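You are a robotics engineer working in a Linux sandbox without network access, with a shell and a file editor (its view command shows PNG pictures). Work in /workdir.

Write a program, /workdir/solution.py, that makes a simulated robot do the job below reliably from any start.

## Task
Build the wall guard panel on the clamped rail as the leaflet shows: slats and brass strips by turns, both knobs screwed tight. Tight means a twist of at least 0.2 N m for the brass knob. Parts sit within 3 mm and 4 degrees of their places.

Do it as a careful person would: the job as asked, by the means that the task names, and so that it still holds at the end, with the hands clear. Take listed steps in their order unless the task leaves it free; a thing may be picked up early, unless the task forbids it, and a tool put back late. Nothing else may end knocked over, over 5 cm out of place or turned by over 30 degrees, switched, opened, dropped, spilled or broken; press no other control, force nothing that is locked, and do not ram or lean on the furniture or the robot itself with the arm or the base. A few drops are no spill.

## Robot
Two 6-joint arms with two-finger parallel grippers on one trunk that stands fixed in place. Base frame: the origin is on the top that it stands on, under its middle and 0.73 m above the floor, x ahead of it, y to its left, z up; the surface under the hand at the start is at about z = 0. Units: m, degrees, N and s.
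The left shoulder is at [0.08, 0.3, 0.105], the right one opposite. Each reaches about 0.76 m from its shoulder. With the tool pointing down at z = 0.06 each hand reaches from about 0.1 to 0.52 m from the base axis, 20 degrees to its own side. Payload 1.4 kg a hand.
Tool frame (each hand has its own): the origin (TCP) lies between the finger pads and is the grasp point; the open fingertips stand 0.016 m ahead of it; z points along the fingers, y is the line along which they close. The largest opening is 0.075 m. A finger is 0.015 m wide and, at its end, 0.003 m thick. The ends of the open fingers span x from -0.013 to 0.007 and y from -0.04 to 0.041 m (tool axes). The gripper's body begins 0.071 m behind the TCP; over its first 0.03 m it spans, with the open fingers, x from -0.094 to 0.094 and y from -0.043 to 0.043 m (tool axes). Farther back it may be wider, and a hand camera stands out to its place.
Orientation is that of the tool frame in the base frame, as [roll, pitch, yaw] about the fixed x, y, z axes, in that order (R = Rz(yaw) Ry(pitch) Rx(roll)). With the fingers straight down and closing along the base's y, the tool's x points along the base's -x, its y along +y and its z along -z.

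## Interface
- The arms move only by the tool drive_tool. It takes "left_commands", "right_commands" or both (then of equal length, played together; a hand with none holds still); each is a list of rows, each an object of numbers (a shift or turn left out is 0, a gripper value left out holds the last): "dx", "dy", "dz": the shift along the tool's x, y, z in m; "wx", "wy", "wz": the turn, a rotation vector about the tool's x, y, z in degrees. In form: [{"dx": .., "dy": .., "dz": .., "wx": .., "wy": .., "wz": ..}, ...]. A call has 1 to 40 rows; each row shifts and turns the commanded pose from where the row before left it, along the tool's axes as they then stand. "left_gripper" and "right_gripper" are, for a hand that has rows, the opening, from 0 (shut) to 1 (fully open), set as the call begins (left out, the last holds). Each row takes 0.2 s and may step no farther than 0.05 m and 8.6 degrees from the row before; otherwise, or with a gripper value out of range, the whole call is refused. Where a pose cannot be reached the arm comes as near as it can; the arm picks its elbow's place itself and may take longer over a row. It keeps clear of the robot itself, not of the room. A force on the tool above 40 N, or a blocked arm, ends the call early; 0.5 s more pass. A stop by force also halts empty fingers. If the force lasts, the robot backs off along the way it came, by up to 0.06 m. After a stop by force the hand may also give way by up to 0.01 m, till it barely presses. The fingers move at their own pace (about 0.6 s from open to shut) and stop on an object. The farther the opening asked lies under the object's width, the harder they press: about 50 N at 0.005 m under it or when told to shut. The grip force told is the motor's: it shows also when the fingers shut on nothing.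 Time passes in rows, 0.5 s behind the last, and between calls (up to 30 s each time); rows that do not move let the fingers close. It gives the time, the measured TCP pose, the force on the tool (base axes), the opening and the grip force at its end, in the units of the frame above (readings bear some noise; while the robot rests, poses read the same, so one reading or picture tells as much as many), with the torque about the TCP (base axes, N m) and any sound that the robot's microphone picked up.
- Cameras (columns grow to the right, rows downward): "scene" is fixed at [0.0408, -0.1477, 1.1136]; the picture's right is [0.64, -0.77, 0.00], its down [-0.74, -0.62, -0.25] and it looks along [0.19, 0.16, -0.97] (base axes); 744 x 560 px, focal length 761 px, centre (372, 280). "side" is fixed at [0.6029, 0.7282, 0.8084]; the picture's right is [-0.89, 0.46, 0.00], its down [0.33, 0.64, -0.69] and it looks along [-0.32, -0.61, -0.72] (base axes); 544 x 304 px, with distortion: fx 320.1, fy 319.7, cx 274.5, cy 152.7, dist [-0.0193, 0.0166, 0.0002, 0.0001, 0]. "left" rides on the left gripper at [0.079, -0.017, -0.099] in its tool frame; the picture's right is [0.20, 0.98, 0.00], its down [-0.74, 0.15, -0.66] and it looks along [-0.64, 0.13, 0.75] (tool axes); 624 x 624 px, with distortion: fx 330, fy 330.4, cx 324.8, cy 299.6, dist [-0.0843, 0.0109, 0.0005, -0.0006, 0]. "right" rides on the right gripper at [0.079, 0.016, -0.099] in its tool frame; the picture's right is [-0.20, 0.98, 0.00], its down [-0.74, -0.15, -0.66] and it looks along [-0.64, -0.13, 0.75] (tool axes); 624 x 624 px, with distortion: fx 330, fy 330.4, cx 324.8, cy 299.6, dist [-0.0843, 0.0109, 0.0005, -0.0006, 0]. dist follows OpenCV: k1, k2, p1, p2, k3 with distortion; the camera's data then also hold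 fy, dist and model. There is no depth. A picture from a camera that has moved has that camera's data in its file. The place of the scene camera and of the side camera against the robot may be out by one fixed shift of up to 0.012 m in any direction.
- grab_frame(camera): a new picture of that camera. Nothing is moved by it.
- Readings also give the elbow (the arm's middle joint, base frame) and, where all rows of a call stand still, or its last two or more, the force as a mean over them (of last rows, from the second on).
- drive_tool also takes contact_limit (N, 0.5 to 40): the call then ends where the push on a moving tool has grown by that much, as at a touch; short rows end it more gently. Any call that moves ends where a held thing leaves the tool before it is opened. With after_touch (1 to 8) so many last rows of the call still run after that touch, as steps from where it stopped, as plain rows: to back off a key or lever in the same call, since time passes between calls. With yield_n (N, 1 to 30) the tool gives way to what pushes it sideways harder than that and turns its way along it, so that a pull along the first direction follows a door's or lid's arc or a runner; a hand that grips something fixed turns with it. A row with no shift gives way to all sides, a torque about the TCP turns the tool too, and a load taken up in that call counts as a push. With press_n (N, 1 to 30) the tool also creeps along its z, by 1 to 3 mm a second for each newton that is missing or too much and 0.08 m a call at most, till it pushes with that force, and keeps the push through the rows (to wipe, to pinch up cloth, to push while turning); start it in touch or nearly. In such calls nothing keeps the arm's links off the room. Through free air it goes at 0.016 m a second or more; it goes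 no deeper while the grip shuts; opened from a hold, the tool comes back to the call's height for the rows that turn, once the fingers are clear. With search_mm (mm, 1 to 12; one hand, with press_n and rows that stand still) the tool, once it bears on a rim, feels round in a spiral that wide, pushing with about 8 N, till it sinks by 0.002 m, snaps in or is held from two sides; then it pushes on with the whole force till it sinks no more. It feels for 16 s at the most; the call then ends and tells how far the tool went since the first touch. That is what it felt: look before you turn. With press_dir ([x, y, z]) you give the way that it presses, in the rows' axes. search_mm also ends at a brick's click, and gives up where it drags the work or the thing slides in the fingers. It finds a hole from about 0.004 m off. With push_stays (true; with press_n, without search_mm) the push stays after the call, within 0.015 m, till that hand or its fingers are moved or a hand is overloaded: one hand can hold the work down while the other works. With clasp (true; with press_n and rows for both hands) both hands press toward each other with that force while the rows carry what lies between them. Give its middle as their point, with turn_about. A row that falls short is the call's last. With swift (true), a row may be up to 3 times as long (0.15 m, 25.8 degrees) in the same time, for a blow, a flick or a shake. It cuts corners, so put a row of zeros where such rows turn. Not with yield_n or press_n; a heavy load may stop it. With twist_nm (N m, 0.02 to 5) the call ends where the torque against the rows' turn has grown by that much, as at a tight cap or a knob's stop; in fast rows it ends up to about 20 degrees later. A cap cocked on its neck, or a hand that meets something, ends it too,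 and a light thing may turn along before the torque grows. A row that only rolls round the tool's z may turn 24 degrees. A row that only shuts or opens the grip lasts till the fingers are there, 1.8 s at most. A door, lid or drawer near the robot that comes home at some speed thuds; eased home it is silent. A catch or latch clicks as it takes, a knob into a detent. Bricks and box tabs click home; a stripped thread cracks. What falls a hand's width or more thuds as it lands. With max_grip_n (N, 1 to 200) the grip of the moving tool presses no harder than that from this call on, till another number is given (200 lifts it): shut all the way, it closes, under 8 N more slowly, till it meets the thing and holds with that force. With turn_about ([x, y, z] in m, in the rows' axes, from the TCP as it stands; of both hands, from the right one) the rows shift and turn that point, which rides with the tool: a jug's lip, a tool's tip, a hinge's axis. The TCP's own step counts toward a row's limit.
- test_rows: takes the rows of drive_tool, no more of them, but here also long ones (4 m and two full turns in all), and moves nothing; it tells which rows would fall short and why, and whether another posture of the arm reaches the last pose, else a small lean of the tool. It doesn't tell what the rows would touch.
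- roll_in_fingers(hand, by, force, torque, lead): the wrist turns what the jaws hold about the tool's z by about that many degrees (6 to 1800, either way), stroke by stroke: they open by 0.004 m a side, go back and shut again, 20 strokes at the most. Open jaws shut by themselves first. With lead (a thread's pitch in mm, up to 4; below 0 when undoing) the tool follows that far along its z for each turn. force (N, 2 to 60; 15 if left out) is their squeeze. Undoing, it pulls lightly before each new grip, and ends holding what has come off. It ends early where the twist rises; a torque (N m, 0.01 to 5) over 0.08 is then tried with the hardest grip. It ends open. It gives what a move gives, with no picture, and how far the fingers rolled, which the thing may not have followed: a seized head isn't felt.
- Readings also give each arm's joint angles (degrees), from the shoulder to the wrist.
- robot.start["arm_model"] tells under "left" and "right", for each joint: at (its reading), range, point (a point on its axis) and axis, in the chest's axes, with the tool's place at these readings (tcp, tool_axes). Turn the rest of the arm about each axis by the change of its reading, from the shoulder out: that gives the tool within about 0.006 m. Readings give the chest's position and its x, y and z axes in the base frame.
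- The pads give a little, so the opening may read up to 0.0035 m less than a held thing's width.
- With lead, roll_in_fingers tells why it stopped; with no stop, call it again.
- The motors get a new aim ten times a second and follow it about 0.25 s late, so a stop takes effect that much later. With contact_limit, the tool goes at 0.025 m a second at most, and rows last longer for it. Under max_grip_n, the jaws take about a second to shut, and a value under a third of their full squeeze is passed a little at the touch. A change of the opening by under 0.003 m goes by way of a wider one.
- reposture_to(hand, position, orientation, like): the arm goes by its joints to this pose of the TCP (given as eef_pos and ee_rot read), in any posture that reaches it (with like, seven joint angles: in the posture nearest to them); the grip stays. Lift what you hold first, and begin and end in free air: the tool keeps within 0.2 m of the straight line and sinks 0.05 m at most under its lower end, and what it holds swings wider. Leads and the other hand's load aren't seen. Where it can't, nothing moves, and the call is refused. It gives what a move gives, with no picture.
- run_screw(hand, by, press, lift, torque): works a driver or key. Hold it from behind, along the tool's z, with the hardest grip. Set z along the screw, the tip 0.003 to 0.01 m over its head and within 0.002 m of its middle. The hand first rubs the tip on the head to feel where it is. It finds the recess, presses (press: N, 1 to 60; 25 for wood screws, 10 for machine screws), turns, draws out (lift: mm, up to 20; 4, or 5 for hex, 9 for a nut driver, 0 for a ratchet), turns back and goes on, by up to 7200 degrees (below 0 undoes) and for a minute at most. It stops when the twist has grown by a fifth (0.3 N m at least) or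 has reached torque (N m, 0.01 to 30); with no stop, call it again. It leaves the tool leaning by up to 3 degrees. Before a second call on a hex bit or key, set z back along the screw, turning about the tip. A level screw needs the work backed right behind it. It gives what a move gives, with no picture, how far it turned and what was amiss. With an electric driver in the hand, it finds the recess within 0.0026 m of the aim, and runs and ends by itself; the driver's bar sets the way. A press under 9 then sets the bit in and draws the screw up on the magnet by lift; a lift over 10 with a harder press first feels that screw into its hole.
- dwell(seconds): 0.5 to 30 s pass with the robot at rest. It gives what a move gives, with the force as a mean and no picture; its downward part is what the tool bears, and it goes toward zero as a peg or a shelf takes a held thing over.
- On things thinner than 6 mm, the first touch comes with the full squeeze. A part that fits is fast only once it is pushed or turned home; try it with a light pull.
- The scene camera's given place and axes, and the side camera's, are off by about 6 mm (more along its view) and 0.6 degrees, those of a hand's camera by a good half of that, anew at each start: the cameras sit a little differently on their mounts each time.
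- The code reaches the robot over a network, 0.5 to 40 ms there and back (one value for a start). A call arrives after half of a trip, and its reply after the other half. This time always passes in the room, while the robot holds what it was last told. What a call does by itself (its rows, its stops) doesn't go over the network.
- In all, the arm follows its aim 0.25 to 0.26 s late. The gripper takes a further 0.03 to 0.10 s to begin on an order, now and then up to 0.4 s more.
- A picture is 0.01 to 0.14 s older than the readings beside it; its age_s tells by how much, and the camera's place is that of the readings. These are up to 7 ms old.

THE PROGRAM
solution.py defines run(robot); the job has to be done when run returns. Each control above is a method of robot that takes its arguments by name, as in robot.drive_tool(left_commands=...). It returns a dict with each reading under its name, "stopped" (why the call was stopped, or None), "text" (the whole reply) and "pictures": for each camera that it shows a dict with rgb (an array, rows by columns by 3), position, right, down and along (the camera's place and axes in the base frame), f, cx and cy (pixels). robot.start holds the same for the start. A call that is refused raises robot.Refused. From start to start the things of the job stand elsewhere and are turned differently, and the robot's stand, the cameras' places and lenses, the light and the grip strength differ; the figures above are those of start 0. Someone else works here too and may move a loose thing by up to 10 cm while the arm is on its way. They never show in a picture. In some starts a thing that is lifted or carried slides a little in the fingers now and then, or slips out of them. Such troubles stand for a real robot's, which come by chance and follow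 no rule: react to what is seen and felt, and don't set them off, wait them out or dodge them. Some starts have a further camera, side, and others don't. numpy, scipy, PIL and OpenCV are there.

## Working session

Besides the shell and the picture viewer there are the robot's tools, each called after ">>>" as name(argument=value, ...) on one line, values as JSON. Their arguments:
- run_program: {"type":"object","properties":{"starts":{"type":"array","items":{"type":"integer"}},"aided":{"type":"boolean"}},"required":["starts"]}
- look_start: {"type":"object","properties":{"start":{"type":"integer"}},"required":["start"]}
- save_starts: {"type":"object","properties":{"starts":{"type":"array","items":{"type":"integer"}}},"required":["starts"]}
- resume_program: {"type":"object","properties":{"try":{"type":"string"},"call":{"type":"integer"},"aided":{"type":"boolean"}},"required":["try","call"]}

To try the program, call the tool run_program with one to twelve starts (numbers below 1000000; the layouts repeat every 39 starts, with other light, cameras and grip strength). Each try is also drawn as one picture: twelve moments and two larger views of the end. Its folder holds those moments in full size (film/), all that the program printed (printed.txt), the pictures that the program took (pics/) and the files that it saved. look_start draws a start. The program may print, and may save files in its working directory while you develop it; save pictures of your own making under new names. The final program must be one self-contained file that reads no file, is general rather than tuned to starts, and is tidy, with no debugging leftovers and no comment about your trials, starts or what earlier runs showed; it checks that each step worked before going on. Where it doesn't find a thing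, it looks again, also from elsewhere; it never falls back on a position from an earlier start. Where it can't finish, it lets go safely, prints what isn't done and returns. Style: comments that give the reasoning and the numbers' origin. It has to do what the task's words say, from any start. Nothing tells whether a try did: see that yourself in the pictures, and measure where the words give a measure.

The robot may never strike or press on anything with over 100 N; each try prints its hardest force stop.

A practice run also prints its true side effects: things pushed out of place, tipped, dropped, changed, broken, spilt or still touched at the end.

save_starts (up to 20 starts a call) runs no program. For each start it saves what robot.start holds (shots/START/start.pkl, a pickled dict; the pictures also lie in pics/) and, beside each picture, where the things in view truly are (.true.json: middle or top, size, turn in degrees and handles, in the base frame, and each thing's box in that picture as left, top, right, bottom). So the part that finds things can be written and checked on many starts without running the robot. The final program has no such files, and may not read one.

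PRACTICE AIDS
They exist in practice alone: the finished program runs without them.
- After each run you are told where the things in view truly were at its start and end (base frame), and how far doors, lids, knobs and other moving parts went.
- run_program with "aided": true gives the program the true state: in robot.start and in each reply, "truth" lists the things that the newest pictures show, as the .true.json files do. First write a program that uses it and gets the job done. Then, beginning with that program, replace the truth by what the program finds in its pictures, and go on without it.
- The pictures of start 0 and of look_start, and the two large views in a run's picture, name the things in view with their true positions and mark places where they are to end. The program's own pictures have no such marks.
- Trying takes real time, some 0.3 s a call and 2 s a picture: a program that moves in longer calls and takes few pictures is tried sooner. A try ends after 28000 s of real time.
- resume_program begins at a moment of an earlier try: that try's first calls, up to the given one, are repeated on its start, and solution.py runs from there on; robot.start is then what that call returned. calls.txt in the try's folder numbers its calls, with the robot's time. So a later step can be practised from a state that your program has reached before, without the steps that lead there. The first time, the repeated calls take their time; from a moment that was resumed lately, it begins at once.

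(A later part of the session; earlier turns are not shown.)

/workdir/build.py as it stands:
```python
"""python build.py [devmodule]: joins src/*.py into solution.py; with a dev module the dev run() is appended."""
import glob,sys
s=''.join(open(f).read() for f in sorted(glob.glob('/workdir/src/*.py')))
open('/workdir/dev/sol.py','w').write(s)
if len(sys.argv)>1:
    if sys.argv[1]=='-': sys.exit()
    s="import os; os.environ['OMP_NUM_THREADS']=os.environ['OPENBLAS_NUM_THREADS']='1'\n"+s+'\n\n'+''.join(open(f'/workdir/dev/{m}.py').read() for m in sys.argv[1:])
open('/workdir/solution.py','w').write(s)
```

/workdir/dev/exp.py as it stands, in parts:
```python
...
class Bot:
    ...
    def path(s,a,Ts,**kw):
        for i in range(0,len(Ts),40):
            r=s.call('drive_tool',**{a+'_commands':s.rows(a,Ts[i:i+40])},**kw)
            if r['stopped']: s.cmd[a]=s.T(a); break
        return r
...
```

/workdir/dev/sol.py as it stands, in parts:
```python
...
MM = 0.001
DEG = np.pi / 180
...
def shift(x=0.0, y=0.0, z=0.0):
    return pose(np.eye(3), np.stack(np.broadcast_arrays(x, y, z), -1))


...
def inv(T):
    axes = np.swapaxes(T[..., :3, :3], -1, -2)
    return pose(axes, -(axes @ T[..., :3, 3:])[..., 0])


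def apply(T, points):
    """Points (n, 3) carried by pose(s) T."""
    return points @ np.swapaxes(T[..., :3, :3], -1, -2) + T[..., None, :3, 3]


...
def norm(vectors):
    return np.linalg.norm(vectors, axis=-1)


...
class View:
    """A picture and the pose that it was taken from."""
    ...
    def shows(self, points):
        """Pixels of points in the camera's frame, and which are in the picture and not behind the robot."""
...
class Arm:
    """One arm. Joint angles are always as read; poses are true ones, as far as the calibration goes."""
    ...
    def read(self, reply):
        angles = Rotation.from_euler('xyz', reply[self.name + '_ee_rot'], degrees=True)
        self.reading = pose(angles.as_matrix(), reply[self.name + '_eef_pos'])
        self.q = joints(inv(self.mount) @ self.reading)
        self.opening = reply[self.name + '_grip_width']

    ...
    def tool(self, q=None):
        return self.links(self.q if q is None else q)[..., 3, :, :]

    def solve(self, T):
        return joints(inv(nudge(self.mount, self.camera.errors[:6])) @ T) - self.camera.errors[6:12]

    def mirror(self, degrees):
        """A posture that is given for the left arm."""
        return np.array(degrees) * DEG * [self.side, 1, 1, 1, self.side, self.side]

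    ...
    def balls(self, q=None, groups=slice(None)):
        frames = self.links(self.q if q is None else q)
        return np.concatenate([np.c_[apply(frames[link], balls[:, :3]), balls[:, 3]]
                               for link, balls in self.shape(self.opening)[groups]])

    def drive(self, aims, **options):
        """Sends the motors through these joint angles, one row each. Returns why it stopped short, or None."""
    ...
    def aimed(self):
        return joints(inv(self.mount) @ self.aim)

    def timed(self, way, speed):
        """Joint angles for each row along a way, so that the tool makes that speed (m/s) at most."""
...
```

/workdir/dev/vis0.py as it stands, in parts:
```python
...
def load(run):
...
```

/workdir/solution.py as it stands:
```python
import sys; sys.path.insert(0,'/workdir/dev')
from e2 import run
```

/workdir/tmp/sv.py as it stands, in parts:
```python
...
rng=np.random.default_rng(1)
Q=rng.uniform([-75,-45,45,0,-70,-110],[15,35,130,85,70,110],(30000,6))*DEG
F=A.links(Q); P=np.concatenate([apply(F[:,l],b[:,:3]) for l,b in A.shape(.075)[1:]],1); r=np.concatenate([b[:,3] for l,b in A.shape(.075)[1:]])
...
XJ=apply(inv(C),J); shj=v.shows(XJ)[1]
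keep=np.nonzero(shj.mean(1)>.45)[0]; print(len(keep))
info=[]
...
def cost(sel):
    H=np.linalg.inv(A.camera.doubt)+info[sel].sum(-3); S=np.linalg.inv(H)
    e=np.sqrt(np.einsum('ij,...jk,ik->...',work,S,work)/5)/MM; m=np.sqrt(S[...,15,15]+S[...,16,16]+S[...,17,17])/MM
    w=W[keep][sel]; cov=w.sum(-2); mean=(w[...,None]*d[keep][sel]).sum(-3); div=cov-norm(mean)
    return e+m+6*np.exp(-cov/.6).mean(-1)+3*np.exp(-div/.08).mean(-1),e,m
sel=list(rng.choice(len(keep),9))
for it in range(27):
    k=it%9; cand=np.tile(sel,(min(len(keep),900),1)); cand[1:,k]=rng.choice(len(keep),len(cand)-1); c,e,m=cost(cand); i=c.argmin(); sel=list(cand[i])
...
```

```bash
cd /workdir; sed -i 's/keep=np.nonzero(shj.mean(1)>.45)\[0\]/keep=np.nonzero((shj.mean(1)>.45)|(np.arange(len(shj))%4==0))[0]/; s/sel=list(rng.choice(len(keep),9))/sel=list(rng.choice(len(keep),11))/; s/k=it%9/k=it%11/; s/range(27)/range(55)/; s/return e+m+6\*np.exp(-cov\/.6).mean(-1)+3\*np.exp(-div\/.08).mean(-1)/wt=np.where(G[:,1]<.1,.5,1.2); return e+m+9*(wt*np.exp(-cov\/.5)).mean(-1)+4*(wt*np.exp(-div\/.06)).mean(-1)/; s/\[15,35,130,85,70,110\]/[25,35,130,83,70,110]/' tmp/sv.py; python tmp/sv.py | tail -24
```

```text
2390
5.291915429118842 1.2867361648962259 1.2767413019001566
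[ -4.  29.  58.  78.  51. -89.] [0.458 0.142 0.393] [ 0.121 -0.192 -0.974] 0.7142857142857143
[  10.  -30.   83.   78.    1. -105.] [0.261 0.219 0.474] [ 0.271  0.628 -0.73 ] 0.14285714285714285
[-41. -11. 104.  82. -56. 107.] [0.321 0.24  0.401] [ 0.177  0.18  -0.968] 0.0
[-15. -45. 109.  80.  23. -79.] [0.096 0.146 0.377] [ 0.616  0.166 -0.77 ] 0.8571428571428571
[  8. -18.  71.  79.  -8. -95.] [0.307 0.224 0.464] [ 0.251  0.771 -0.585] 0.0
[-48.  10.  65.  81.  11. -94.] [ 0.198 -0.053  0.392] [ 0.483  0.164 -0.86 ] 0.7857142857142857
[-24. -33. 115.  74. -52.  63.] [0.165 0.381 0.359] [ 0.776 -0.037 -0.629] 0.0
[-43. -10.  89.  70. -39. -90.] [0.259 0.041 0.305] [ 0.649  0.725 -0.231] 0.21428571428571427
[-21. -41. 101.  81.  11. -19.] [0.061 0.227 0.308] [ 0.95  -0.15  -0.273] 0.9285714285714286
[-47.  -5.  84.  81. -22.  93.] [0.332 0.215 0.383] [ 0.046 -0.512 -0.858] 0.7142857142857143
[ -6. -14. 115.  14.  56. 110.] [0.471 0.271 0.308] [-0.237 -0.971 -0.038] 0.6428571428571429
444566766557645
446666676657754
456666765556665
455667775546666
355556755545666
354377555345655
244235333455543
333232444333443
122113333223322
122012222211
01202111111
```

```bash
cd /workdir; df -h . | tail -1; cat > dev/rec.py <<'E'
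import pickle as _pk, time as _tm
class Recorder:
    """dev only: logs every call (without the pixels)"""
    def __init__(s,robot):
        s._r=robot; s.start=robot.start; s.Refused=robot.Refused; s.log=[]; s.n=0; s.now=robot.start.get('time',0); s.npic=0
        s.log.append(('start',{},s.strip(robot.start)))
    def strip(s,r): return {k:({c:{a:b for a,b in p.items() if a!='rgb'} for c,p in v.items()} if k=='pictures' else v) for k,v in r.items()}
    def __getattr__(s,name):
        f=getattr(s._r,name)
        def call(**kw):
            r=f(**kw); s.n+=1; s.now=r.get('time',s.now); s.npic+=len(r.get('pictures',{}))
            s.log.append((name,kw,s.strip(r)))
            for k in r:
                if 'reach' in k: print('   !',k,r[k])
            if r['stopped']: print('   STOP',s.n,r['stopped'])
            for l in r['text'].split('\n'):
                if 'sound' in l or 'heard' in l: print('   SOUND',s.n,l)
            return r
        return call
    def save(s): _pk.dump(s.log,open('log.pkl','wb'))
E
cat > dev/x1.py <<'E'
PARK=(0,-45,100,80,0,0)
SURVEY=[(-21,-41,101,81,11,-19),(-15,-45,109,80,23,-79),(10,-30,83,78,1,-105),(8,-18,71,79,-8,-95),(-4,29,58,78,51,-89),(-48,10,65,81,11,-94),
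 (-43,-10,89,70,-39,-90),(-6,-14,110,14,56,110),(-47,-5,84,81,-22,93),(-41,-11,104,82,-56,107),(-24,-33,115,74,-52,63)]
def run(robot):
    np.set_printoptions(precision=2,suppress=True,linewidth=200)
    robot=Recorder(robot); arms=[Arm(robot,n) for n in('left','right')]
    def go(a,*qs,speed=.2,hold=2):
        w=a.timed([a.mirror(q) for q in qs],speed); return a.drive(np.r_[w,[w[-1]]*hold])
    for a in arms: go(a,(0,18,58,80,0,0),PARK)
    robot.grab_frame(camera='scene')
    if 'side' in robot.start['pictures']: robot.grab_frame(camera='side')
    for a in arms:
        for q in SURVEY:
            go(a,q); robot.grab_frame(camera=a.name)
        go(a,PARK)
    robot.save(); print(robot.now,_tm.process_time())
    if abs(robot.start['pictures']['scene']['f']-FEXP)<.01:
        a=arms[0]; T=a.tool(a.mirror((-30,0,75,70,0,0))); go(a,(-30,0,75,70,0,0))
        for ff in(0,1):
          bias=np.zeros(6); want=a.solve(T); sg=np.zeros(6)
          for d in([0,0,20],[0,0,-10],[0,0,-10],[1,0,0],[1,0,0],[1,0,0],[-1,0,0],[-1,0,0],[0,1,0],[0,1,0],[0,-2,0],[0,0,1],[0,0,-2],[0,0,0]):
            T=shift(*np.array(d)*MM)@T; q=a.solve(T); dq=q-(a.q if ff else want); want=q
            w=a.timed([q+ff*a.FRICTION*np.clip(dq/(.08*DEG),-1,1)],.05); a.drive(np.r_[w,[w[-1]]*1])
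            print(ff,d,'dq',dq/DEG,'q-aim',(a.q-a.aimed())/DEG,'err',(a.tool()[:3,3]-T[:3,3])/MM)
          r=robot.dwell(seconds=2); a.read(r); print('dwell',(a.q-a.aimed())/DEG)
        b=arms[1]; go(b,(-55,-10,95,25,0,0))
        for q in((-45,-10,75,60,0,0),(-45,-10,75,60,0,90),(-45,-10,75,60,0,-90),(-45,-10,75,80,-50,0),(-10,-10,75,60,-50,0)):
            go(a,q); robot.grab_frame(camera='right'); robot.grab_frame(camera='side')
        robot.save()
E
python - <<'E'
import sys,pickle; sys.path.insert(0,'/workdir/dev')
from sol import *
exec(open('/workdir/dev/x1.py').read())
open('/workdir/dev/x1.py','a').write('FEXP=%r\n'%pickle.load(open('/workdir/shots/25/start.pkl','rb'))['pictures']['scene']['f'])
class R: start=pickle.load(open('/workdir/shots/0/start.pkl','rb'))
A=Arm(R,'left'); np.set_printoptions(precision=3,suppress=True)
for q in np.linspace(A.q,A.mirror((0,18,58,80,0,0)),5): print(A.tool(q)[:3,3])
L=[(0,18,58,80,0,0),PARK]+SURVEY+[PARK]
for a,b in zip(L,L[1:]):
    B=np.concatenate([A.balls(q)[6:] for q in np.linspace(A.mirror(a),A.mirror(b),20)]); print(b,(B[:,:3]-B[:,3:]).min(0),(B[:,:3]+B[:,3:]).max(0),(np.hypot(B[:,0],B[:,1])-B[:,3]).min().round(3))
B=Arm(R,'right'); print(B.tool(B.mirror((-55,-10,95,25,0,0)))@B.camera.seat, A.tool(A.mirror((-45,-10,75,60,0,0)))[:3,3],B.tool(B.mirror((-55,-10,95,25,0,0)))[:3,3])
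E
```

```text
/dev/vda        252G  1.8G   80G   3% /
[0.398 0.296 0.109]
[0.414 0.297 0.138]
[0.427 0.298 0.169]
[0.436 0.299 0.202]
[0.442 0.3   0.236]
(0, -45, 100, 80, 0, 0) [-0.157  0.238  0.219] [0.507 0.361 0.576] 0.25
(-21, -41, 101, 81, 11, -19) [-0.157  0.162  0.241] [0.221 0.405 0.548] 0.213
(-15, -45, 109, 80, 23, -79) [-0.151  0.122  0.233] [0.221 0.405 0.54 ] 0.146
(10, -30, 83, 78, 1, -105) [-0.151  0.121  0.239] [0.337 0.393 0.599] 0.148
(8, -18, 71, 79, -8, -95) [-0.1    0.191  0.284] [0.381 0.392 0.621] 0.235
(-4, 29, 58, 78, 51, -89) [-0.051  0.094  0.239] [0.563 0.392 0.621] 0.241
(-48, 10, 65, 81, 11, -94) [ 0.054 -0.078  0.239] [0.563 0.34  0.532] 0.183
(-43, -10, 89, 70, -39, -90) [-0.009 -0.078  0.231] [0.383 0.368 0.533] 0.183
(-6, -14, 110, 14, 56, 110) [-0.034  0.014  0.22 ] [0.498 0.368 0.524] 0.216
(-47, -5, 84, 81, -22, 93) [-0.034  0.036  0.221] [0.498 0.361 0.516] 0.207
(-41, -11, 104, 82, -56, 107) [-0.013  0.036  0.246] [0.388 0.37  0.516] 0.207
(-24, -33, 115, 74, -52, 63) [-0.103  0.075  0.238] [0.387 0.405 0.467] 0.224
(0, -45, 100, 80, 0, 0) [-0.157  0.18   0.22 ] [0.303 0.411 0.548] 0.257
[[-0.763 -0.084  0.642  0.221]
 [ 0.618 -0.385  0.685 -0.043]
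 [ 0.19   0.919  0.346  0.282]
 [ 0.     0.     0.     1.   ]] [0.302 0.058 0.349] [0.303 0.047 0.323]
```

```bash
cd /workdir; python - <<'E'
import sys,pickle; sys.path.insert(0,'/workdir/dev')
from sol import *
class R: start=pickle.load(open('/workdir/shots/0/start.pkl','rb'))
A=Arm(R,'left');B=Arm(R,'right'); np.set_printoptions(precision=3,suppress=True)
L=np.concatenate([A.balls(A.mirror(q)) for q in((-45,-10,75,60,0,0),(-45,-10,75,60,0,90),(-45,-10,75,60,0,-90),(-45,-10,75,80,-50,0),(-10,-10,75,60,-50,0))])
v=View(B.camera,R.start['pictures']['right'],B.balls(groups=slice(3,6)))
rng=np.random.default_rng(0);best=[]
for q in rng.uniform([-50,-45,60,-20,-70,-110],[15,25,130,83,70,110],(4000,6)):
    b=B.balls(B.mirror(q))[6:]
    if (b[:,2]-b[:,3]).min()<.24 or (b[:,1]-b[:,3]).min()<-.4 or (b[:,1]+b[:,3]).max()>-.1: continue
    X=apply(inv(B.tool(B.mirror(q))@B.camera.seat),L[:,:3]); best.append(((v.shows(X)[1]/norm(X)**.5).mean(),tuple(q.round()),v.shows(X)[1].mean()))
print(sorted(best)[-2:],(L[:,1]-L[:,3]).min())
q=tuple(int(a) for a in sorted(best)[-1][1])
s=open('dev/x1.py').read().replace('go(b,(-55,-10,95,25,0,0))',f'go(b,{q})'); open('dev/x1.py','w').write(s)
E
python build.py rec x1
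```

```text
[(np.float64(1.5278723334291398), (np.float64(-3.0), np.float64(-40.0), np.float64(99.0), np.float64(51.0), np.float64(68.0), np.float64(66.0)), np.float64(0.9850746268656716)), (np.float64(1.593155375329991), (np.float64(-13.0), np.float64(-33.0), np.float64(91.0), np.float64(68.0), np.float64(62.0), np.float64(108.0)), np.float64(0.9940298507462687))] -0.02189669971254899
```

>>> run_program(starts=[25,3,4,7,17,19,20,21,24,33,36,38])

```text
start 25: the program ran to its end; ended at 130 s after 97 calls; force stops 0; side effects: none; picture: runs/007_start25/film.png
truly, at the start (base frame, m): grooved stile middle [0.128, 0.122, 0.076], turned 14.0 degrees; grooved stile middle [0.142, -0.013, 0.076], turned 177.0 degrees; teak slat middle [0.467, 0.464, 0.009], turned -1.0 degrees; brass strip middle [0.313, -0.126, 0.006], turned 170.0 degrees; teak slat middle [0.413, 0.419, 0.009], turned 177.0 degrees; brass strip middle [0.406, -0.192, 0.012], turned 0.0 degrees; teak slat middle [0.412, 0.315, 0.015], turned 0.0 degrees; brass strip middle [0.405, -0.245, 0.012], turned 0.0 degrees; teak slat middle [0.405, 0.278, 0.015], turned 0.0 degrees; brass strip middle [0.341, -0.282, 0.012], turned 178.0 degrees; teak slat middle [0.42, 0.21, 0.009], turned 0.0 degrees; brass strip middle [0.514, -0.371, 0.006], turned 9.0 degrees; top rail middle [0.24, 0.124, 0.009], turned 89.0 degrees; brass knob middle [0.312, 0.064, 0.016], turned 92.0 degrees; brass knob middle [0.309, 0.007, 0.016], turned 97.0 degrees; plate nut middle [0.425, 0.515, 0.01], turned 90.0 degrees
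truly, at the end (base frame, m): grooved stile middle [0.128, 0.122, 0.076], turned 14.0 degrees; grooved stile middle [0.142, -0.013, 0.076], turned 177.0 degrees; teak slat middle [0.467, 0.464, 0.009], turned -1.0 degrees; brass strip middle [0.313, -0.126, 0.006], turned 170.0 degrees; teak slat middle [0.413, 0.419, 0.009], turned 177.0 degrees; brass strip middle [0.406, -0.192, 0.012], turned 0.0 degrees; teak slat middle [0.412, 0.315, 0.015], turned 0.0 degrees; brass strip middle [0.405, -0.245, 0.012], turned 0.0 degrees; teak slat middle [0.405, 0.278, 0.015], turned 0.0 degrees; brass strip middle [0.341, -0.282, 0.012], turned 178.0 degrees; teak slat middle [0.42, 0.21, 0.009], turned 0.0 degrees; brass strip middle [0.514, -0.371, 0.006], turned 9.0 degrees; top rail middle [0.24, 0.124, 0.009], turned 89.0 degrees; brass knob middle [0.312, 0.064, 0.016], turned 92.0 degrees; brass knob middle [0.309, 0.007, 0.016], turned 97.0 degrees; plate nut middle [0.345, 0.515, 0.01], turned 90.0 degrees
.74 -1.19]
0 [0, 1, 0] dq [ 0.17 -0.11  0.11  0.    0.1   0.14] q-aim [-0.11 -0.26  0.72 -0.37 -0.09 -0.42] err [-0.87 -0.34 -1.99]
0 [0, 1, 0] dq [ 0.18 -0.11  0.11  0.    0.1   0.14] q-aim [-0.22 -0.14  0.61 -0.37 -0.15 -0.51] err [-0.67 -1.04 -1.99]
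0 [0, -2, 0] dq [-0.35  0.22 -0.22 -0.   -0.2  -0.29] q-aim [-0.01 -0.31  0.78 -0.37  0.02 -0.25] err [-0.87  0.16 -1.99]
0 [0, 0, 1] dq [ 0.    0.12 -0.38  0.26  0.    0.  ] q-aim [-0.02 -0.47  0.98 -0.71  0.02 -0.26] err [-0.47 -0.14 -1.59]
0 [0, 0, -2] dq [ 0.   -0.24  0.76 -0.52  0.    0.  ] q-aim [ 0.01 -0.2   0.43 -0.32  0.03 -0.24] err [-0.17 -0.14 -0.69]
0 [0, 0, 0] dq [0. 0. 0. 0. 0. 0.] q-aim [ 0.01 -0.2   0.43 -0.32  0.03 -0.24] err [-0.17 -0.14 -0.69]
dwell [ 0.01 -0.2   0.43 -0.32  0.03 -0.24]
1 [0, 0, 20] dq [-0.01  2.87 -8.49  5.72 -0.03  0.24] q-aim [-0.21 -0.43  0.55 -0.37 -0.24 -0.22] err [-0.77  0.06 -0.59]
1 [0, 0, -10] dq [ 0.24 -1.28  3.92 -2.73  0.37 -0.05] q-aim [-0.24  0.44 -0.34  0.35 -0.33  0.13] err [ 0.33 -0.44 -0.59]
1 [0, 0, -10] dq [ 0.04 -1.4   3.93 -2.63  0.03  0.04] q-aim [-0.08  0.36 -0.05  0.14 -0.08 -0.1 ] err [ 0.53 -0.14 -1.39]
1 [1, 0, 0] dq [ 0.07  0.13 -0.44  0.21  0.04  0.06] q-aim [-0.16 -0.41  0.75 -0.59 -0.24 -0.18] err [ 0.03  0.46 -1.49]
1 [1, 0, 0] dq [ 0.08  0.3  -0.64  0.24  0.14  0.06] q-aim [-0.26 -0.6   0.94 -0.59 -0.44 -0.27] err [-0.97  0.46 -1.49]
1 [1, 0, 0] dq [ 0.17  0.49 -0.83  0.24  0.2   0.14] q-aim [-0.21 -0.78  1.15 -0.71 -0.37 -0.36] err [-1.27  0.76 -1.39]
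1 [-1, 0, 0] dq [-0.08  0.3  -0.65  0.36  0.01  0.01] q-aim [ 0.02 -0.6   0.99 -0.74 -0.18 -0.11] err [-0.87 -0.34 -1.49]
1 [-1, 0, 0] dq [ 0.08  0.11 -0.5   0.38  0.09 -0.01] q-aim [-0.02 -0.06 -0.    0.02 -0.1   0.2 ] err [ 0.13  0.66 -0.29]
1 [0, 1, 0] dq [-0.01 -0.34  0.41 -0.37 -0.1  -0.01] q-aim [-0.06  0.34 -0.24  0.25  0.05 -0.04] err [ 0.43 -0.04 -0.39]
1 [0, 1, 0] dq [ 0.26 -0.15  0.05  0.1   0.35  0.21] q-aim [-0.25 -0.11  0.61 -0.43 -0.43 -0.31] err [-1.97  1.16 -1.99]
1 [0, -2, 0] dq [-0.3   0.63 -1.    0.08 -0.07 -0.24] q-aim [ 0.11 -0.64  0.91 -0.4   0.16  0.28] err [-1.67  0.66 -1.39]
1 [0, 0, 1] dq [ 0.09  0.46 -0.98  0.33  0.1  -0.01] q-aim [-0.04 -0.11  0.08  0.08 -0.01  0.16] err [-0.57  0.56 -0.59]
1 [0, 0, -2] dq [-0.16 -0.42  0.97 -0.95 -0.29 -0.13] q-aim [-0.04  0.33 -0.23  0.34 -0.1  -0.01] err [-0.27 -0.44 -0.59]
1 [0, 0, 0] dq [ 0.24 -0.03 -0.07  0.01  0.4   0.28] q-aim [0.07 0.22 0.21 0.15 0.21 0.03] err [-0.07  0.46 -0.49]
dwell [0.08 0.15 0.3  0.03 0.22 0.04]

start 3: the program ran to its end; ended at 75 s after 50 calls; force stops 0; side effects: none; picture: runs/007_start3/film.png
truly, at the start (base frame, m): grooved stile middle [0.377, -0.033, 0.076], turned -8.0 degrees; grooved stile middle [0.527, 0.072, 0.055], turned 99.0 degrees; teak slat middle [0.492, 0.422, 0.009], turned -1.0 degrees; brass strip middle [0.377, -0.19, 0.005], turned 6.0 degrees; teak slat middle [0.405, 0.302, 0.015], turned 0.0 degrees; brass strip middle [0.38, -0.239, 0.012], turned -1.0 degrees; teak slat middle [0.405, 0.265, 0.015], turned 0.0 degrees; brass strip middle [0.405, -0.295, 0.012], turned 0.0 degrees; teak slat middle [0.405, 0.228, 0.015], turned 0.0 degrees; brass strip middle [0.405, -0.332, 0.012], turned 0.0 degrees;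 teak slat middle [0.407, 0.162, 0.009], turned -4.0 degrees; brass strip middle [0.434, -0.417, 0.006], turned 25.0 degrees; top rail middle [0.174, 0.055, 0.009], turned -115.0 degrees; brass knob middle [0.473, -0.042, 0.01], turned -139.0 degrees; brass knob middle [0.312, -0.077, 0.016], turned -35.0 degrees; plate nut middle [0.425, 0.465, 0.01], turned 90.0 degrees
truly, at the end (base frame, m): grooved stile middle [0.377, -0.033, 0.076], turned -8.0 degrees; grooved stile middle [0.527, 0.072, 0.055], turned 99.0 degrees; teak slat middle [0.492, 0.422, 0.009], turned -1.0 degrees; brass strip middle [0.377, -0.19, 0.005], turned 6.0 degrees; teak slat middle [0.405, 0.302, 0.015], turned 0.0 degrees; brass strip middle [0.38, -0.239, 0.012], turned -1.0 degrees; teak slat middle [0.405, 0.265, 0.015], turned 0.0 degrees; brass strip middle [0.405, -0.295, 0.012], turned 0.0 degrees; teak slat middle [0.405, 0.228, 0.015], turned 0.0 degrees; brass strip middle [0.405, -0.332, 0.012], turned 0.0 degrees; teak slat middle [0.407, 0.162, 0.009], turned -4.0 degrees; brass strip middle [0.434, -0.417, 0.006], turned 25.0 degrees; top rail middle [0.174, 0.055, 0.009], turned -115.0 degrees; brass knob middle [0.473, -0.042, 0.01], turned -139.0 degrees; brass knob middle [0.312, -0.077, 0.016], turned -35.0 degrees; plate nut middle [0.345, 0.465, 0.01], turned 90.0 degrees
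75.4 1.00448381

start 4: the program ran to its end; ended at 74 s after 50 calls; force stops 0; side effects: none; picture: runs/007_start4/film.png
truly, at the start (base frame, m): grooved stile middle [0.145, 0.05, 0.028], turned 177.0 degrees; grooved stile middle [0.502, -0.13, 0.076], turned 51.0 degrees; teak slat middle [0.405, 0.339, 0.015], turned 0.0 degrees; brass strip middle [0.405, -0.221, 0.012], turned 0.0 degrees; teak slat middle [0.382, 0.389, 0.009], turned 12.0 degrees; brass strip middle [0.405, -0.258, 0.012], turned 0.0 degrees; teak slat middle [0.405, 0.265, 0.015], turned 0.0 degrees; brass strip middle [0.405, -0.295, 0.012], turned 0.0 degrees; teak slat middle [0.311, 0.14, 0.009], turned 10.0 degrees; brass strip middle [0.405, -0.332, 0.012], turned 0.0 degrees; teak slat middle [0.405, 0.191, 0.015], turned 0.0 degrees; brass strip middle [0.425, -0.389, 0.006], turned 0.0 degrees; top rail middle [0.195, -0.076, 0.009], turned -93.0 degrees; brass knob middle [0.358, 0.055, 0.01], turned -31.0 degrees; brass knob middle [0.358, -0.024, 0.01], turned 39.0 degrees; plate nut middle [0.425, 0.465, 0.01], turned 90.0 degrees
truly, at the end (base frame, m): grooved stile middle [0.145, 0.05, 0.028], turned 177.0 degrees; grooved stile middle [0.502, -0.13, 0.076], turned 51.0 degrees; teak slat middle [0.405, 0.339, 0.015], turned 0.0 degrees; brass strip middle [0.405, -0.221, 0.012], turned 0.0 degrees; teak slat middle [0.382, 0.389, 0.009], turned 12.0 degrees; brass strip middle [0.405, -0.258, 0.012], turned 0.0 degrees; teak slat middle [0.405, 0.265, 0.015], turned 0.0 degrees; brass strip middle [0.405, -0.295, 0.012], turned 0.0 degrees; teak slat middle [0.311, 0.14, 0.009], turned 10.0 degrees; brass strip middle [0.405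, -0.332, 0.012], turned 0.0 degrees; teak slat middle [0.405, 0.191, 0.015], turned 0.0 degrees; brass strip middle [0.425, -0.389, 0.006], turned 0.0 degrees; top rail middle [0.195, -0.076, 0.009], turned -93.0 degrees; brass knob middle [0.358, 0.055, 0.01], turned -31.0 degrees; brass knob middle [0.358, -0.024, 0.01], turned 39.0 degrees; plate nut middle [0.345, 0.465, 0.01], turned 90.0 degrees
74.1 1.067479012

start 7: the program ran to its end; ended at 74 s after 50 calls; force stops 0; side effects: none; picture: runs/007_start7/film.png
truly, at the start (base frame, m): grooved stile middle [0.221, 0.19, 0.076], turned -151.0 degrees; grooved stile middle [0.474, -0.083, 0.032], turned 73.0 degrees; teak slat middle [0.43, 0.381, 0.005], turned 166.0 degrees; brass strip middle [0.429, -0.196, 0.006], turned -5.0 degrees; teak slat middle [0.405, 0.302, 0.015], turned 0.0 degrees; brass strip middle [0.405, -0.258, 0.012], turned 0.0 degrees; teak slat middle [0.405, 0.265, 0.015], turned 0.0 degrees; brass strip middle [0.405, -0.295, 0.012], turned 0.0 degrees; teak slat middle [0.401, 0.158, 0.009], turned -4.0 degrees; brass strip middle [0.478, -0.412, 0.006], turned 2.0 degrees; teak slat middle [0.405, 0.191, 0.015], turned 0.0 degrees; brass strip middle [0.415, -0.358, 0.012], turned 7.0 degrees; top rail middle [0.144, -0.009, 0.009], turned -115.0 degrees; brass knob middle [0.306, 0.0, 0.016], turned 91.0 degrees; brass knob middle [0.31, -0.045, 0.016], turned 90.0 degrees; plate nut middle [0.345, 0.465, 0.01], turned 90.0 degrees
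truly, at the end (base frame, m): grooved stile middle [0.221, 0.19, 0.076], turned -151.0 degrees; grooved stile middle [0.474, -0.083, 0.032], turned 73.0 degrees; teak slat middle [0.43, 0.381, 0.005], turned 166.0 degrees; brass strip middle [0.429, -0.196, 0.006], turned -5.0 degrees; teak slat middle [0.405, 0.302, 0.015], turned 0.0 degrees; brass strip middle [0.405, -0.258, 0.012], turned 0.0 degrees; teak slat middle [0.405, 0.265, 0.015], turned 0.0 degrees; brass strip middle [0.405, -0.295, 0.012], turned 0.0 degrees; teak slat middle [0.401, 0.158, 0.009], turned -4.0 degrees; brass strip middle [0.478, -0.412, 0.006], turned 2.0 degrees; teak slat middle [0.405, 0.191, 0.015], turned 0.0 degrees; brass strip middle [0.415, -0.358, 0.012], turned 7.0 degrees; top rail middle [0.144, -0.009, 0.009], turned -115.0 degrees; brass knob middle [0.306, 0.0, 0.016], turned 91.0 degrees; brass knob middle [0.31, -0.045, 0.016], turned 90.0 degrees; plate nut middle [0.345, 0.465, 0.01], turned 90.0 degrees
74.2 1.038131262

start 17: the program ran to its end; ended at 75 s after 50 calls; force stops 0; side effects: none; picture: runs/007_start17/film.png
truly, at the start (base frame, m): grooved stile middle [0.47, -0.071, 0.076], turned 167.0 degrees; grooved stile middle [0.493, -0.493, 0.076], turned -84.0 degrees; teak slat middle [0.57, 0.359, 0.009], turned 0.0 degrees; brass strip middle [0.386, -0.227, 0.005], turned -10.0 degrees; teak slat middle [0.313, 0.271, 0.015], turned -1.0 degrees; brass strip middle [0.405, -0.308, 0.012], turned 0.0 degrees; teak slat middle [0.405, 0.215, 0.015], turned 0.0 degrees; brass strip middle [0.405, -0.345, 0.012], turned 0.0 degrees; teak slat middle [0.405, 0.178, 0.015], turned 0.0 degrees; brass strip middle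 [0.405, -0.382, 0.012], turned 0.0 degrees; teak slat middle [0.405, 0.141, 0.015], turned 0.0 degrees; brass strip middle [0.428, -0.426, 0.01], turned 8.0 degrees; top rail middle [0.221, -0.067, 0.009], turned -85.0 degrees; brass knob middle [0.371, 0.067, 0.01], turned 74.0 degrees; brass knob middle [0.362, -0.102, 0.01], turned 114.0 degrees; plate nut middle [0.425, 0.415, 0.01], turned 90.0 degrees
truly, at the end (base frame, m): grooved stile middle [0.47, -0.071, 0.076], turned 167.0 degrees; grooved stile middle [0.493, -0.493, 0.076], turned -84.0 degrees; teak slat middle [0.57, 0.359, 0.009], turned 0.0 degrees; brass strip middle [0.386, -0.227, 0.005], turned -10.0 degrees; teak slat middle [0.313, 0.271, 0.015], turned -1.0 degrees; brass strip middle [0.405, -0.308, 0.012], turned 0.0 degrees; teak slat middle [0.405, 0.215, 0.015], turned 0.0 degrees; brass strip middle [0.405, -0.345, 0.012], turned 0.0 degrees; teak slat middle [0.405, 0.178, 0.015], turned 0.0 degrees; brass strip middle [0.405, -0.382, 0.012], turned 0.0 degrees; teak slat middle [0.405, 0.141, 0.015], turned 0.0 degrees; brass strip middle [0.428, -0.426, 0.01], turned 8.0 degrees; top rail middle [0.221, -0.067, 0.009], turned -85.0 degrees; brass knob middle [0.371, 0.067, 0.01], turned 74.0 degrees; brass knob middle [0.362, -0.102, 0.01], turned 114.0 degrees; plate nut middle [0.345, 0.415, 0.01], turned 90.0 degrees
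74.9 1.062736142

start 19: the program ran to its end; ended at 74 s after 50 calls; force stops 0; side effects: none; picture: runs/007_start19/film.png
truly, at the start (base frame, m): grooved stile middle [0.422, -0.147, 0.076], turned 91.0 degrees; grooved stile middle [0.405, -0.041, 0.076], turned -60.0 degrees; teak slat middle [0.297, 0.36, 0.009], turned 8.0 degrees; brass strip middle [0.256, -0.157, 0.006], turned 89.0 degrees; teak slat middle [0.305, 0.252, 0.015], turned 0.0 degrees; brass strip middle [0.305, -0.308, 0.012], turned 0.0 degrees; teak slat middle [0.305, 0.215, 0.015], turned 0.0 degrees; brass strip middle [0.305, -0.345, 0.012], turned 0.0 degrees; teak slat middle [0.305, 0.178, 0.015], turned 0.0 degrees; brass strip middle [0.305, -0.382, 0.012], turned 0.0 degrees; teak slat middle [0.311, 0.109, 0.009], turned -1.0 degrees; brass strip middle [0.367, -0.44, 0.006], turned -4.0 degrees; top rail middle [0.084, -0.049, 0.009], turned -89.0 degrees; brass knob middle [0.186, 0.02, 0.014], turned 127.0 degrees; brass knob middle [0.186, -0.068, 0.014], turned -16.0 degrees; plate nut middle [0.325, 0.415, 0.01], turned 90.0 degrees
truly, at the end (base frame, m): grooved stile middle [0.422, -0.147, 0.076], turned 91.0 degrees; grooved stile middle [0.405, -0.041, 0.076], turned -60.0 degrees; teak slat middle [0.297, 0.36, 0.009], turned 8.0 degrees; brass strip middle [0.256, -0.157, 0.006], turned 89.0 degrees; teak slat middle [0.305, 0.252, 0.015], turned 0.0 degrees; brass strip middle [0.305, -0.308, 0.012], turned 0.0 degrees; teak slat middle [0.305, 0.215, 0.015], turned 0.0 degrees; brass strip middle [0.305, -0.345, 0.012], turned 0.0 degrees; teak slat middle [0.305, 0.178, 0.015], turned 0.0 degrees; brass strip middle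 [0.305, -0.382, 0.012], turned 0.0 degrees; teak slat middle [0.311, 0.109, 0.009], turned -1.0 degrees; brass strip middle [0.367, -0.44, 0.006], turned -4.0 degrees; top rail middle [0.084, -0.049, 0.009], turned -89.0 degrees; brass knob middle [0.186, 0.02, 0.014], turned 127.0 degrees; brass knob middle [0.186, -0.068, 0.014], turned -16.0 degrees; plate nut middle [0.245, 0.415, 0.01], turned 90.0 degrees
74.1 1.19893598

start 20: the program ran to its end; ended at 75 s after 50 calls; force stops 0; side effects: none; picture: runs/007_start20/film.png
truly, at the start (base frame, m): grooved stile middle [0.187, 0.182, 0.076], turned -144.0 degrees; grooved stile middle [0.272, -0.088, 0.082], turned -52.0 degrees; teak slat middle [0.355, 0.189, 0.015], turned 0.0 degrees; brass strip middle [0.346, -0.35, 0.006], turned -1.0 degrees; teak slat middle [0.355, 0.152, 0.015], turned 0.0 degrees; brass strip middle [0.355, -0.408, 0.012], turned 0.0 degrees; teak slat middle [0.355, 0.115, 0.015], turned 0.0 degrees; brass strip middle [0.355, -0.445, 0.012], turned 0.0 degrees; teak slat middle [0.3, 0.002, 0.009], turned -7.0 degrees; brass strip middle [0.355, -0.482, 0.012], turned 0.0 degrees; teak slat middle [0.355, 0.041, 0.015], turned 0.0 degrees; brass strip middle [0.427, -0.56, 0.006], turned -166.0 degrees; top rail middle [0.151, -0.195, 0.009], turned -91.0 degrees; brass knob middle [0.328, -0.172, 0.01], turned 94.0 degrees; brass knob middle [0.253, -0.219, 0.016], turned -55.0 degrees; plate nut middle [0.375, 0.315, 0.01], turned 90.0 degrees
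truly, at the end (base frame, m): grooved stile middle [0.187, 0.182, 0.076], turned -144.0 degrees; grooved stile middle [0.272, -0.088, 0.082], turned -52.0 degrees; teak slat middle [0.355, 0.189, 0.015], turned 0.0 degrees; brass strip middle [0.346, -0.35, 0.006], turned -1.0 degrees; teak slat middle [0.355, 0.152, 0.015], turned 0.0 degrees; brass strip middle [0.355, -0.408, 0.012], turned 0.0 degrees; teak slat middle [0.355, 0.115, 0.015], turned 0.0 degrees; brass strip middle [0.355, -0.445, 0.012], turned 0.0 degrees; teak slat middle [0.3, 0.002, 0.009], turned -7.0 degrees; brass strip middle [0.355, -0.482, 0.012], turned 0.0 degrees; teak slat middle [0.355, 0.041, 0.015], turned 0.0 degrees; brass strip middle [0.427, -0.56, 0.006], turned -166.0 degrees; top rail middle [0.151, -0.195, 0.009], turned -91.0 degrees; brass knob middle [0.328, -0.172, 0.01], turned 94.0 degrees; plate nut middle [0.295, 0.315, 0.01], turned 90.0 degrees; plate nut middle [0.375, 0.315, 0.01], turned 90.0 degrees
75.4 1.026384049

start 21: the program ran to its end; ended at 74 s after 50 calls; force stops 0; side effects: none; picture: runs/007_start21/film.png
truly, at the start (base frame, m): grooved stile middle [0.278, -0.02, 0.038], turned 98.0 degrees; grooved stile middle [0.137, 0.023, 0.076], turned 144.0 degrees; teak slat middle [0.405, 0.389, 0.015], turned 0.0 degrees; brass strip middle [0.405, -0.171, 0.012], turned 0.0 degrees; teak slat middle [0.303, 0.439, 0.009], turned 170.0 degrees; brass strip middle [0.405, -0.208, 0.012], turned 0.0 degrees; teak slat middle [0.405, 0.315, 0.015], turned 0.0 degrees; brass strip middle [0.405, -0.245, 0.012], turned 0.0 degrees; teak slat middle [0.384, 0.277, 0.015], turned 0.0 degrees; brass strip middle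 [0.471, -0.378, 0.006], turned 174.0 degrees; teak slat middle [0.405, 0.241, 0.015], turned 0.0 degrees; brass strip middle [0.421, -0.326, 0.012], turned 7.0 degrees; top rail middle [0.239, 0.031, 0.009], turned -89.0 degrees; brass knob middle [0.306, 0.062, 0.016], turned 121.0 degrees; plate nut middle [0.425, 0.515, 0.01], turned 90.0 degrees; plate nut middle [0.345, 0.515, 0.01], turned 90.0 degrees
truly, at the end (base frame, m): grooved stile middle [0.278, -0.02, 0.038], turned 98.0 degrees; grooved stile middle [0.137, 0.023, 0.076], turned 144.0 degrees; teak slat middle [0.405, 0.389, 0.015], turned 0.0 degrees; brass strip middle [0.405, -0.171, 0.012], turned 0.0 degrees; teak slat middle [0.303, 0.439, 0.009], turned 170.0 degrees; brass strip middle [0.405, -0.208, 0.012], turned 0.0 degrees; teak slat middle [0.405, 0.315, 0.015], turned 0.0 degrees; brass strip middle [0.405, -0.245, 0.012], turned 0.0 degrees; teak slat middle [0.384, 0.277, 0.015], turned 0.0 degrees; brass strip middle [0.471, -0.378, 0.006], turned 174.0 degrees; teak slat middle [0.405, 0.241, 0.015], turned 0.0 degrees; brass strip middle [0.421, -0.326, 0.012], turned 7.0 degrees; top rail middle [0.239, 0.031, 0.009], turned -89.0 degrees; brass knob middle [0.306, 0.062, 0.016], turned 121.0 degrees; brass knob middle [0.303, -0.011, 0.016], turned -20.0 degrees; plate nut middle [0.345, 0.515, 0.01], turned 90.0 degrees
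74.5 1.063884024

start 24: the program ran to its end; ended at 75 s after 50 calls; force stops 0; side effects: none; picture: runs/007_start24/film.png
truly, at the start (base frame, m): grooved stile middle [0.053, 0.075, 0.076], turned 56.0 degrees; grooved stile middle [0.395, 0.04, 0.076], turned -18.0 degrees; teak slat middle [0.392, 0.422, 0.009], turned -5.0 degrees; brass strip middle [0.305, -0.171, 0.012], turned 0.0 degrees; teak slat middle [0.314, 0.36, 0.015], turned -7.0 degrees; brass strip middle [0.305, -0.208, 0.012], turned 0.0 degrees; teak slat middle [0.305, 0.315, 0.015], turned 0.0 degrees; brass strip middle [0.305, -0.245, 0.012], turned 0.0 degrees; teak slat middle [0.302, 0.279, 0.015], turned 0.0 degrees; brass strip middle [0.305, -0.283, 0.012], turned 0.0 degrees; teak slat middle [0.324, 0.203, 0.005], turned -5.0 degrees; brass strip middle [0.281, -0.366, 0.006], turned 163.0 degrees; top rail middle [0.144, -0.019, 0.009], turned -88.0 degrees; brass knob middle [0.271, 0.081, 0.01], turned 10.0 degrees; brass knob middle [0.26, -0.072, 0.01], turned -7.0 degrees; plate nut middle [0.325, 0.515, 0.01], turned 90.0 degrees
truly, at the end (base frame, m): grooved stile middle [0.053, 0.075, 0.076], turned 56.0 degrees; grooved stile middle [0.395, 0.04, 0.076], turned -18.0 degrees; teak slat middle [0.392, 0.422, 0.009], turned -5.0 degrees; brass strip middle [0.305, -0.171, 0.012], turned 0.0 degrees; teak slat middle [0.314, 0.36, 0.015], turned -7.0 degrees; brass strip middle [0.305, -0.208, 0.012], turned 0.0 degrees; teak slat middle [0.305, 0.315, 0.015], turned 0.0 degrees; brass strip middle [0.305, -0.245, 0.012], turned 0.0 degrees; teak slat middle [0.302, 0.279, 0.015], turned 0.0 degrees; brass strip middle [0.305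, -0.283, 0.012], turned 0.0 degrees; teak slat middle [0.324, 0.203, 0.005], turned -5.0 degrees; brass strip middle [0.281, -0.366, 0.006], turned 163.0 degrees; top rail middle [0.144, -0.019, 0.009], turned -88.0 degrees; brass knob middle [0.271, 0.081, 0.01], turned 10.0 degrees; brass knob middle [0.26, -0.072, 0.01], turned -7.0 degrees; plate nut middle [0.245, 0.515, 0.01], turned 90.0 degrees
75.3 1.125514328

start 33: the program ran to its end; ended at 74 s after 50 calls; force stops 0; side effects: none; picture: runs/007_start33/film.png
truly, at the start (base frame, m): grooved stile middle [0.39, 0.056, 0.034], turned -139.0 degrees; grooved stile middle [0.322, 0.043, 0.082], turned 151.0 degrees; teak slat middle [0.473, 0.384, 0.009], turned 5.0 degrees; brass strip middle [0.428, -0.192, 0.006], turned 5.0 degrees; teak slat middle [0.405, 0.302, 0.015], turned 0.0 degrees; brass strip middle [0.414, -0.239, 0.012], turned -1.0 degrees; teak slat middle [0.405, 0.265, 0.015], turned 0.0 degrees; brass strip middle [0.405, -0.295, 0.012], turned 0.0 degrees; teak slat middle [0.405, 0.228, 0.015], turned 0.0 degrees; brass strip middle [0.383, -0.352, 0.012], turned 0.0 degrees; teak slat middle [0.405, 0.191, 0.015], turned 0.0 degrees; brass strip middle [0.399, -0.422, 0.006], turned -15.0 degrees; top rail middle [0.219, -0.024, 0.009], turned 87.0 degrees; brass knob middle [0.364, -0.01, 0.01], turned 9.0 degrees; brass knob middle [0.309, -0.013, 0.016], turned 80.0 degrees; plate nut middle [0.425, 0.465, 0.01], turned 90.0 degrees
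truly, at the end (base frame, m): grooved stile middle [0.39, 0.056, 0.034], turned -139.0 degrees; grooved stile middle [0.322, 0.043, 0.082], turned 151.0 degrees; teak slat middle [0.473, 0.384, 0.009], turned 5.0 degrees; brass strip middle [0.428, -0.192, 0.006], turned 5.0 degrees; teak slat middle [0.405, 0.302, 0.015], turned 0.0 degrees; brass strip middle [0.414, -0.239, 0.012], turned -1.0 degrees; teak slat middle [0.405, 0.265, 0.015], turned 0.0 degrees; brass strip middle [0.405, -0.295, 0.012], turned 0.0 degrees; teak slat middle [0.405, 0.228, 0.015], turned 0.0 degrees; brass strip middle [0.383, -0.352, 0.012], turned 0.0 degrees; teak slat middle [0.405, 0.191, 0.015], turned 0.0 degrees; brass strip middle [0.399, -0.422, 0.006], turned -15.0 degrees; top rail middle [0.219, -0.024, 0.009], turned 87.0 degrees; brass knob middle [0.364, -0.01, 0.01], turned 9.0 degrees; brass knob middle [0.309, -0.013, 0.016], turned 80.0 degrees; plate nut middle [0.345, 0.465, 0.01], turned 90.0 degrees
74.1 1.036624743

start 36: the program ran to its end; ended at 74 s after 50 calls; force stops 0; side effects: none; picture: runs/007_start36/film.png
truly, at the start (base frame, m): grooved stile middle [0.114, -0.14, 0.076], turned 25.0 degrees; grooved stile middle [0.175, -0.211, 0.076], turned 133.0 degrees; teak slat middle [0.365, 0.417, 0.009], turned 1.0 degrees; brass strip middle [0.355, -0.171, 0.012], turned 0.0 degrees; teak slat middle [0.355, 0.352, 0.015], turned 0.0 degrees; brass strip middle [0.355, -0.208, 0.012], turned 0.0 degrees; teak slat middle [0.355, 0.315, 0.015], turned 0.0 degrees; brass strip middle [0.355, -0.245, 0.012], turned 0.0 degrees; teak slat middle [0.355, 0.278, 0.015], turned 0.0 degrees; brass strip middle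 [0.355, -0.282, 0.012], turned 0.0 degrees; teak slat middle [0.355, 0.241, 0.015], turned 0.0 degrees; brass strip middle [0.417, -0.372, 0.006], turned -162.0 degrees; top rail middle [0.194, 0.032, 0.009], turned 90.0 degrees; brass knob middle [0.307, 0.013, 0.01], turned -162.0 degrees; brass knob middle [0.443, 0.022, 0.01], turned 136.0 degrees; plate nut middle [0.375, 0.515, 0.01], turned 90.0 degrees
truly, at the end (base frame, m): grooved stile middle [0.114, -0.14, 0.076], turned 25.0 degrees; grooved stile middle [0.175, -0.211, 0.076], turned 133.0 degrees; teak slat middle [0.365, 0.417, 0.009], turned 1.0 degrees; brass strip middle [0.355, -0.171, 0.012], turned 0.0 degrees; teak slat middle [0.355, 0.352, 0.015], turned 0.0 degrees; brass strip middle [0.355, -0.208, 0.012], turned 0.0 degrees; teak slat middle [0.355, 0.315, 0.015], turned 0.0 degrees; brass strip middle [0.355, -0.245, 0.012], turned 0.0 degrees; teak slat middle [0.355, 0.278, 0.015], turned 0.0 degrees; brass strip middle [0.355, -0.282, 0.012], turned 0.0 degrees; teak slat middle [0.355, 0.241, 0.015], turned 0.0 degrees; brass strip middle [0.417, -0.372, 0.006], turned -162.0 degrees; top rail middle [0.194, 0.032, 0.009], turned 90.0 degrees; brass knob middle [0.307, 0.013, 0.01], turned -162.0 degrees; brass knob middle [0.443, 0.022, 0.01], turned 136.0 degrees; plate nut middle [0.295, 0.515, 0.01], turned 90.0 degrees
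74.3 1.279409155

start 38: the program ran to its end; ended at 74 s after 50 calls; force stops 0; side effects: none; picture: runs/007_start38/film.png
truly, at the start (base frame, m): grooved stile middle [0.468, 0.018, 0.076], turned 106.0 degrees; grooved stile middle [0.354, -0.162, 0.076], turned 90.0 degrees; teak slat middle [0.381, 0.406, 0.009], turned -178.0 degrees; brass strip middle [0.405, -0.221, 0.012], turned 0.0 degrees; teak slat middle [0.402, 0.339, 0.013], turned 15.0 degrees; brass strip middle [0.405, -0.258, 0.012], turned 0.0 degrees; teak slat middle [0.405, 0.265, 0.015], turned 0.0 degrees; brass strip middle [0.405, -0.295, 0.012], turned 0.0 degrees; teak slat middle [0.428, 0.228, 0.015], turned 0.0 degrees; brass strip middle [0.405, -0.332, 0.012], turned 0.0 degrees; teak slat middle [0.425, 0.153, 0.009], turned 174.0 degrees; brass strip middle [0.466, -0.402, 0.006], turned 13.0 degrees; top rail middle [0.237, 0.034, 0.009], turned -85.0 degrees; brass knob middle [0.465, 0.089, 0.01], turned 175.0 degrees; brass knob middle [0.304, 0.009, 0.016], turned 9.0 degrees; plate nut middle [0.425, 0.465, 0.01], turned 90.0 degrees
truly, at the end (base frame, m): grooved stile middle [0.468, 0.018, 0.076], turned 106.0 degrees; grooved stile middle [0.354, -0.162, 0.076], turned 90.0 degrees; teak slat middle [0.381, 0.406, 0.009], turned -178.0 degrees; brass strip middle [0.405, -0.221, 0.012], turned 0.0 degrees; teak slat middle [0.402, 0.339, 0.013], turned 15.0 degrees; brass strip middle [0.405, -0.258, 0.012], turned 0.0 degrees; teak slat middle [0.405, 0.265, 0.015], turned 0.0 degrees; brass strip middle [0.405, -0.295, 0.012], turned 0.0 degrees; teak slat middle [0.428, 0.228, 0.015], turned 0.0 degrees; brass strip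 middle [0.405, -0.332, 0.012], turned 0.0 degrees; teak slat middle [0.425, 0.153, 0.009], turned 174.0 degrees; brass strip middle [0.466, -0.402, 0.006], turned 13.0 degrees; top rail middle [0.237, 0.034, 0.009], turned -85.0 degrees; brass knob middle [0.465, 0.089, 0.01], turned 175.0 degrees; brass knob middle [0.304, 0.009, 0.016], turned 9.0 degrees; plate nut middle [0.345, 0.465, 0.01], turned 90.0 degrees
73.9 1.265600843
```

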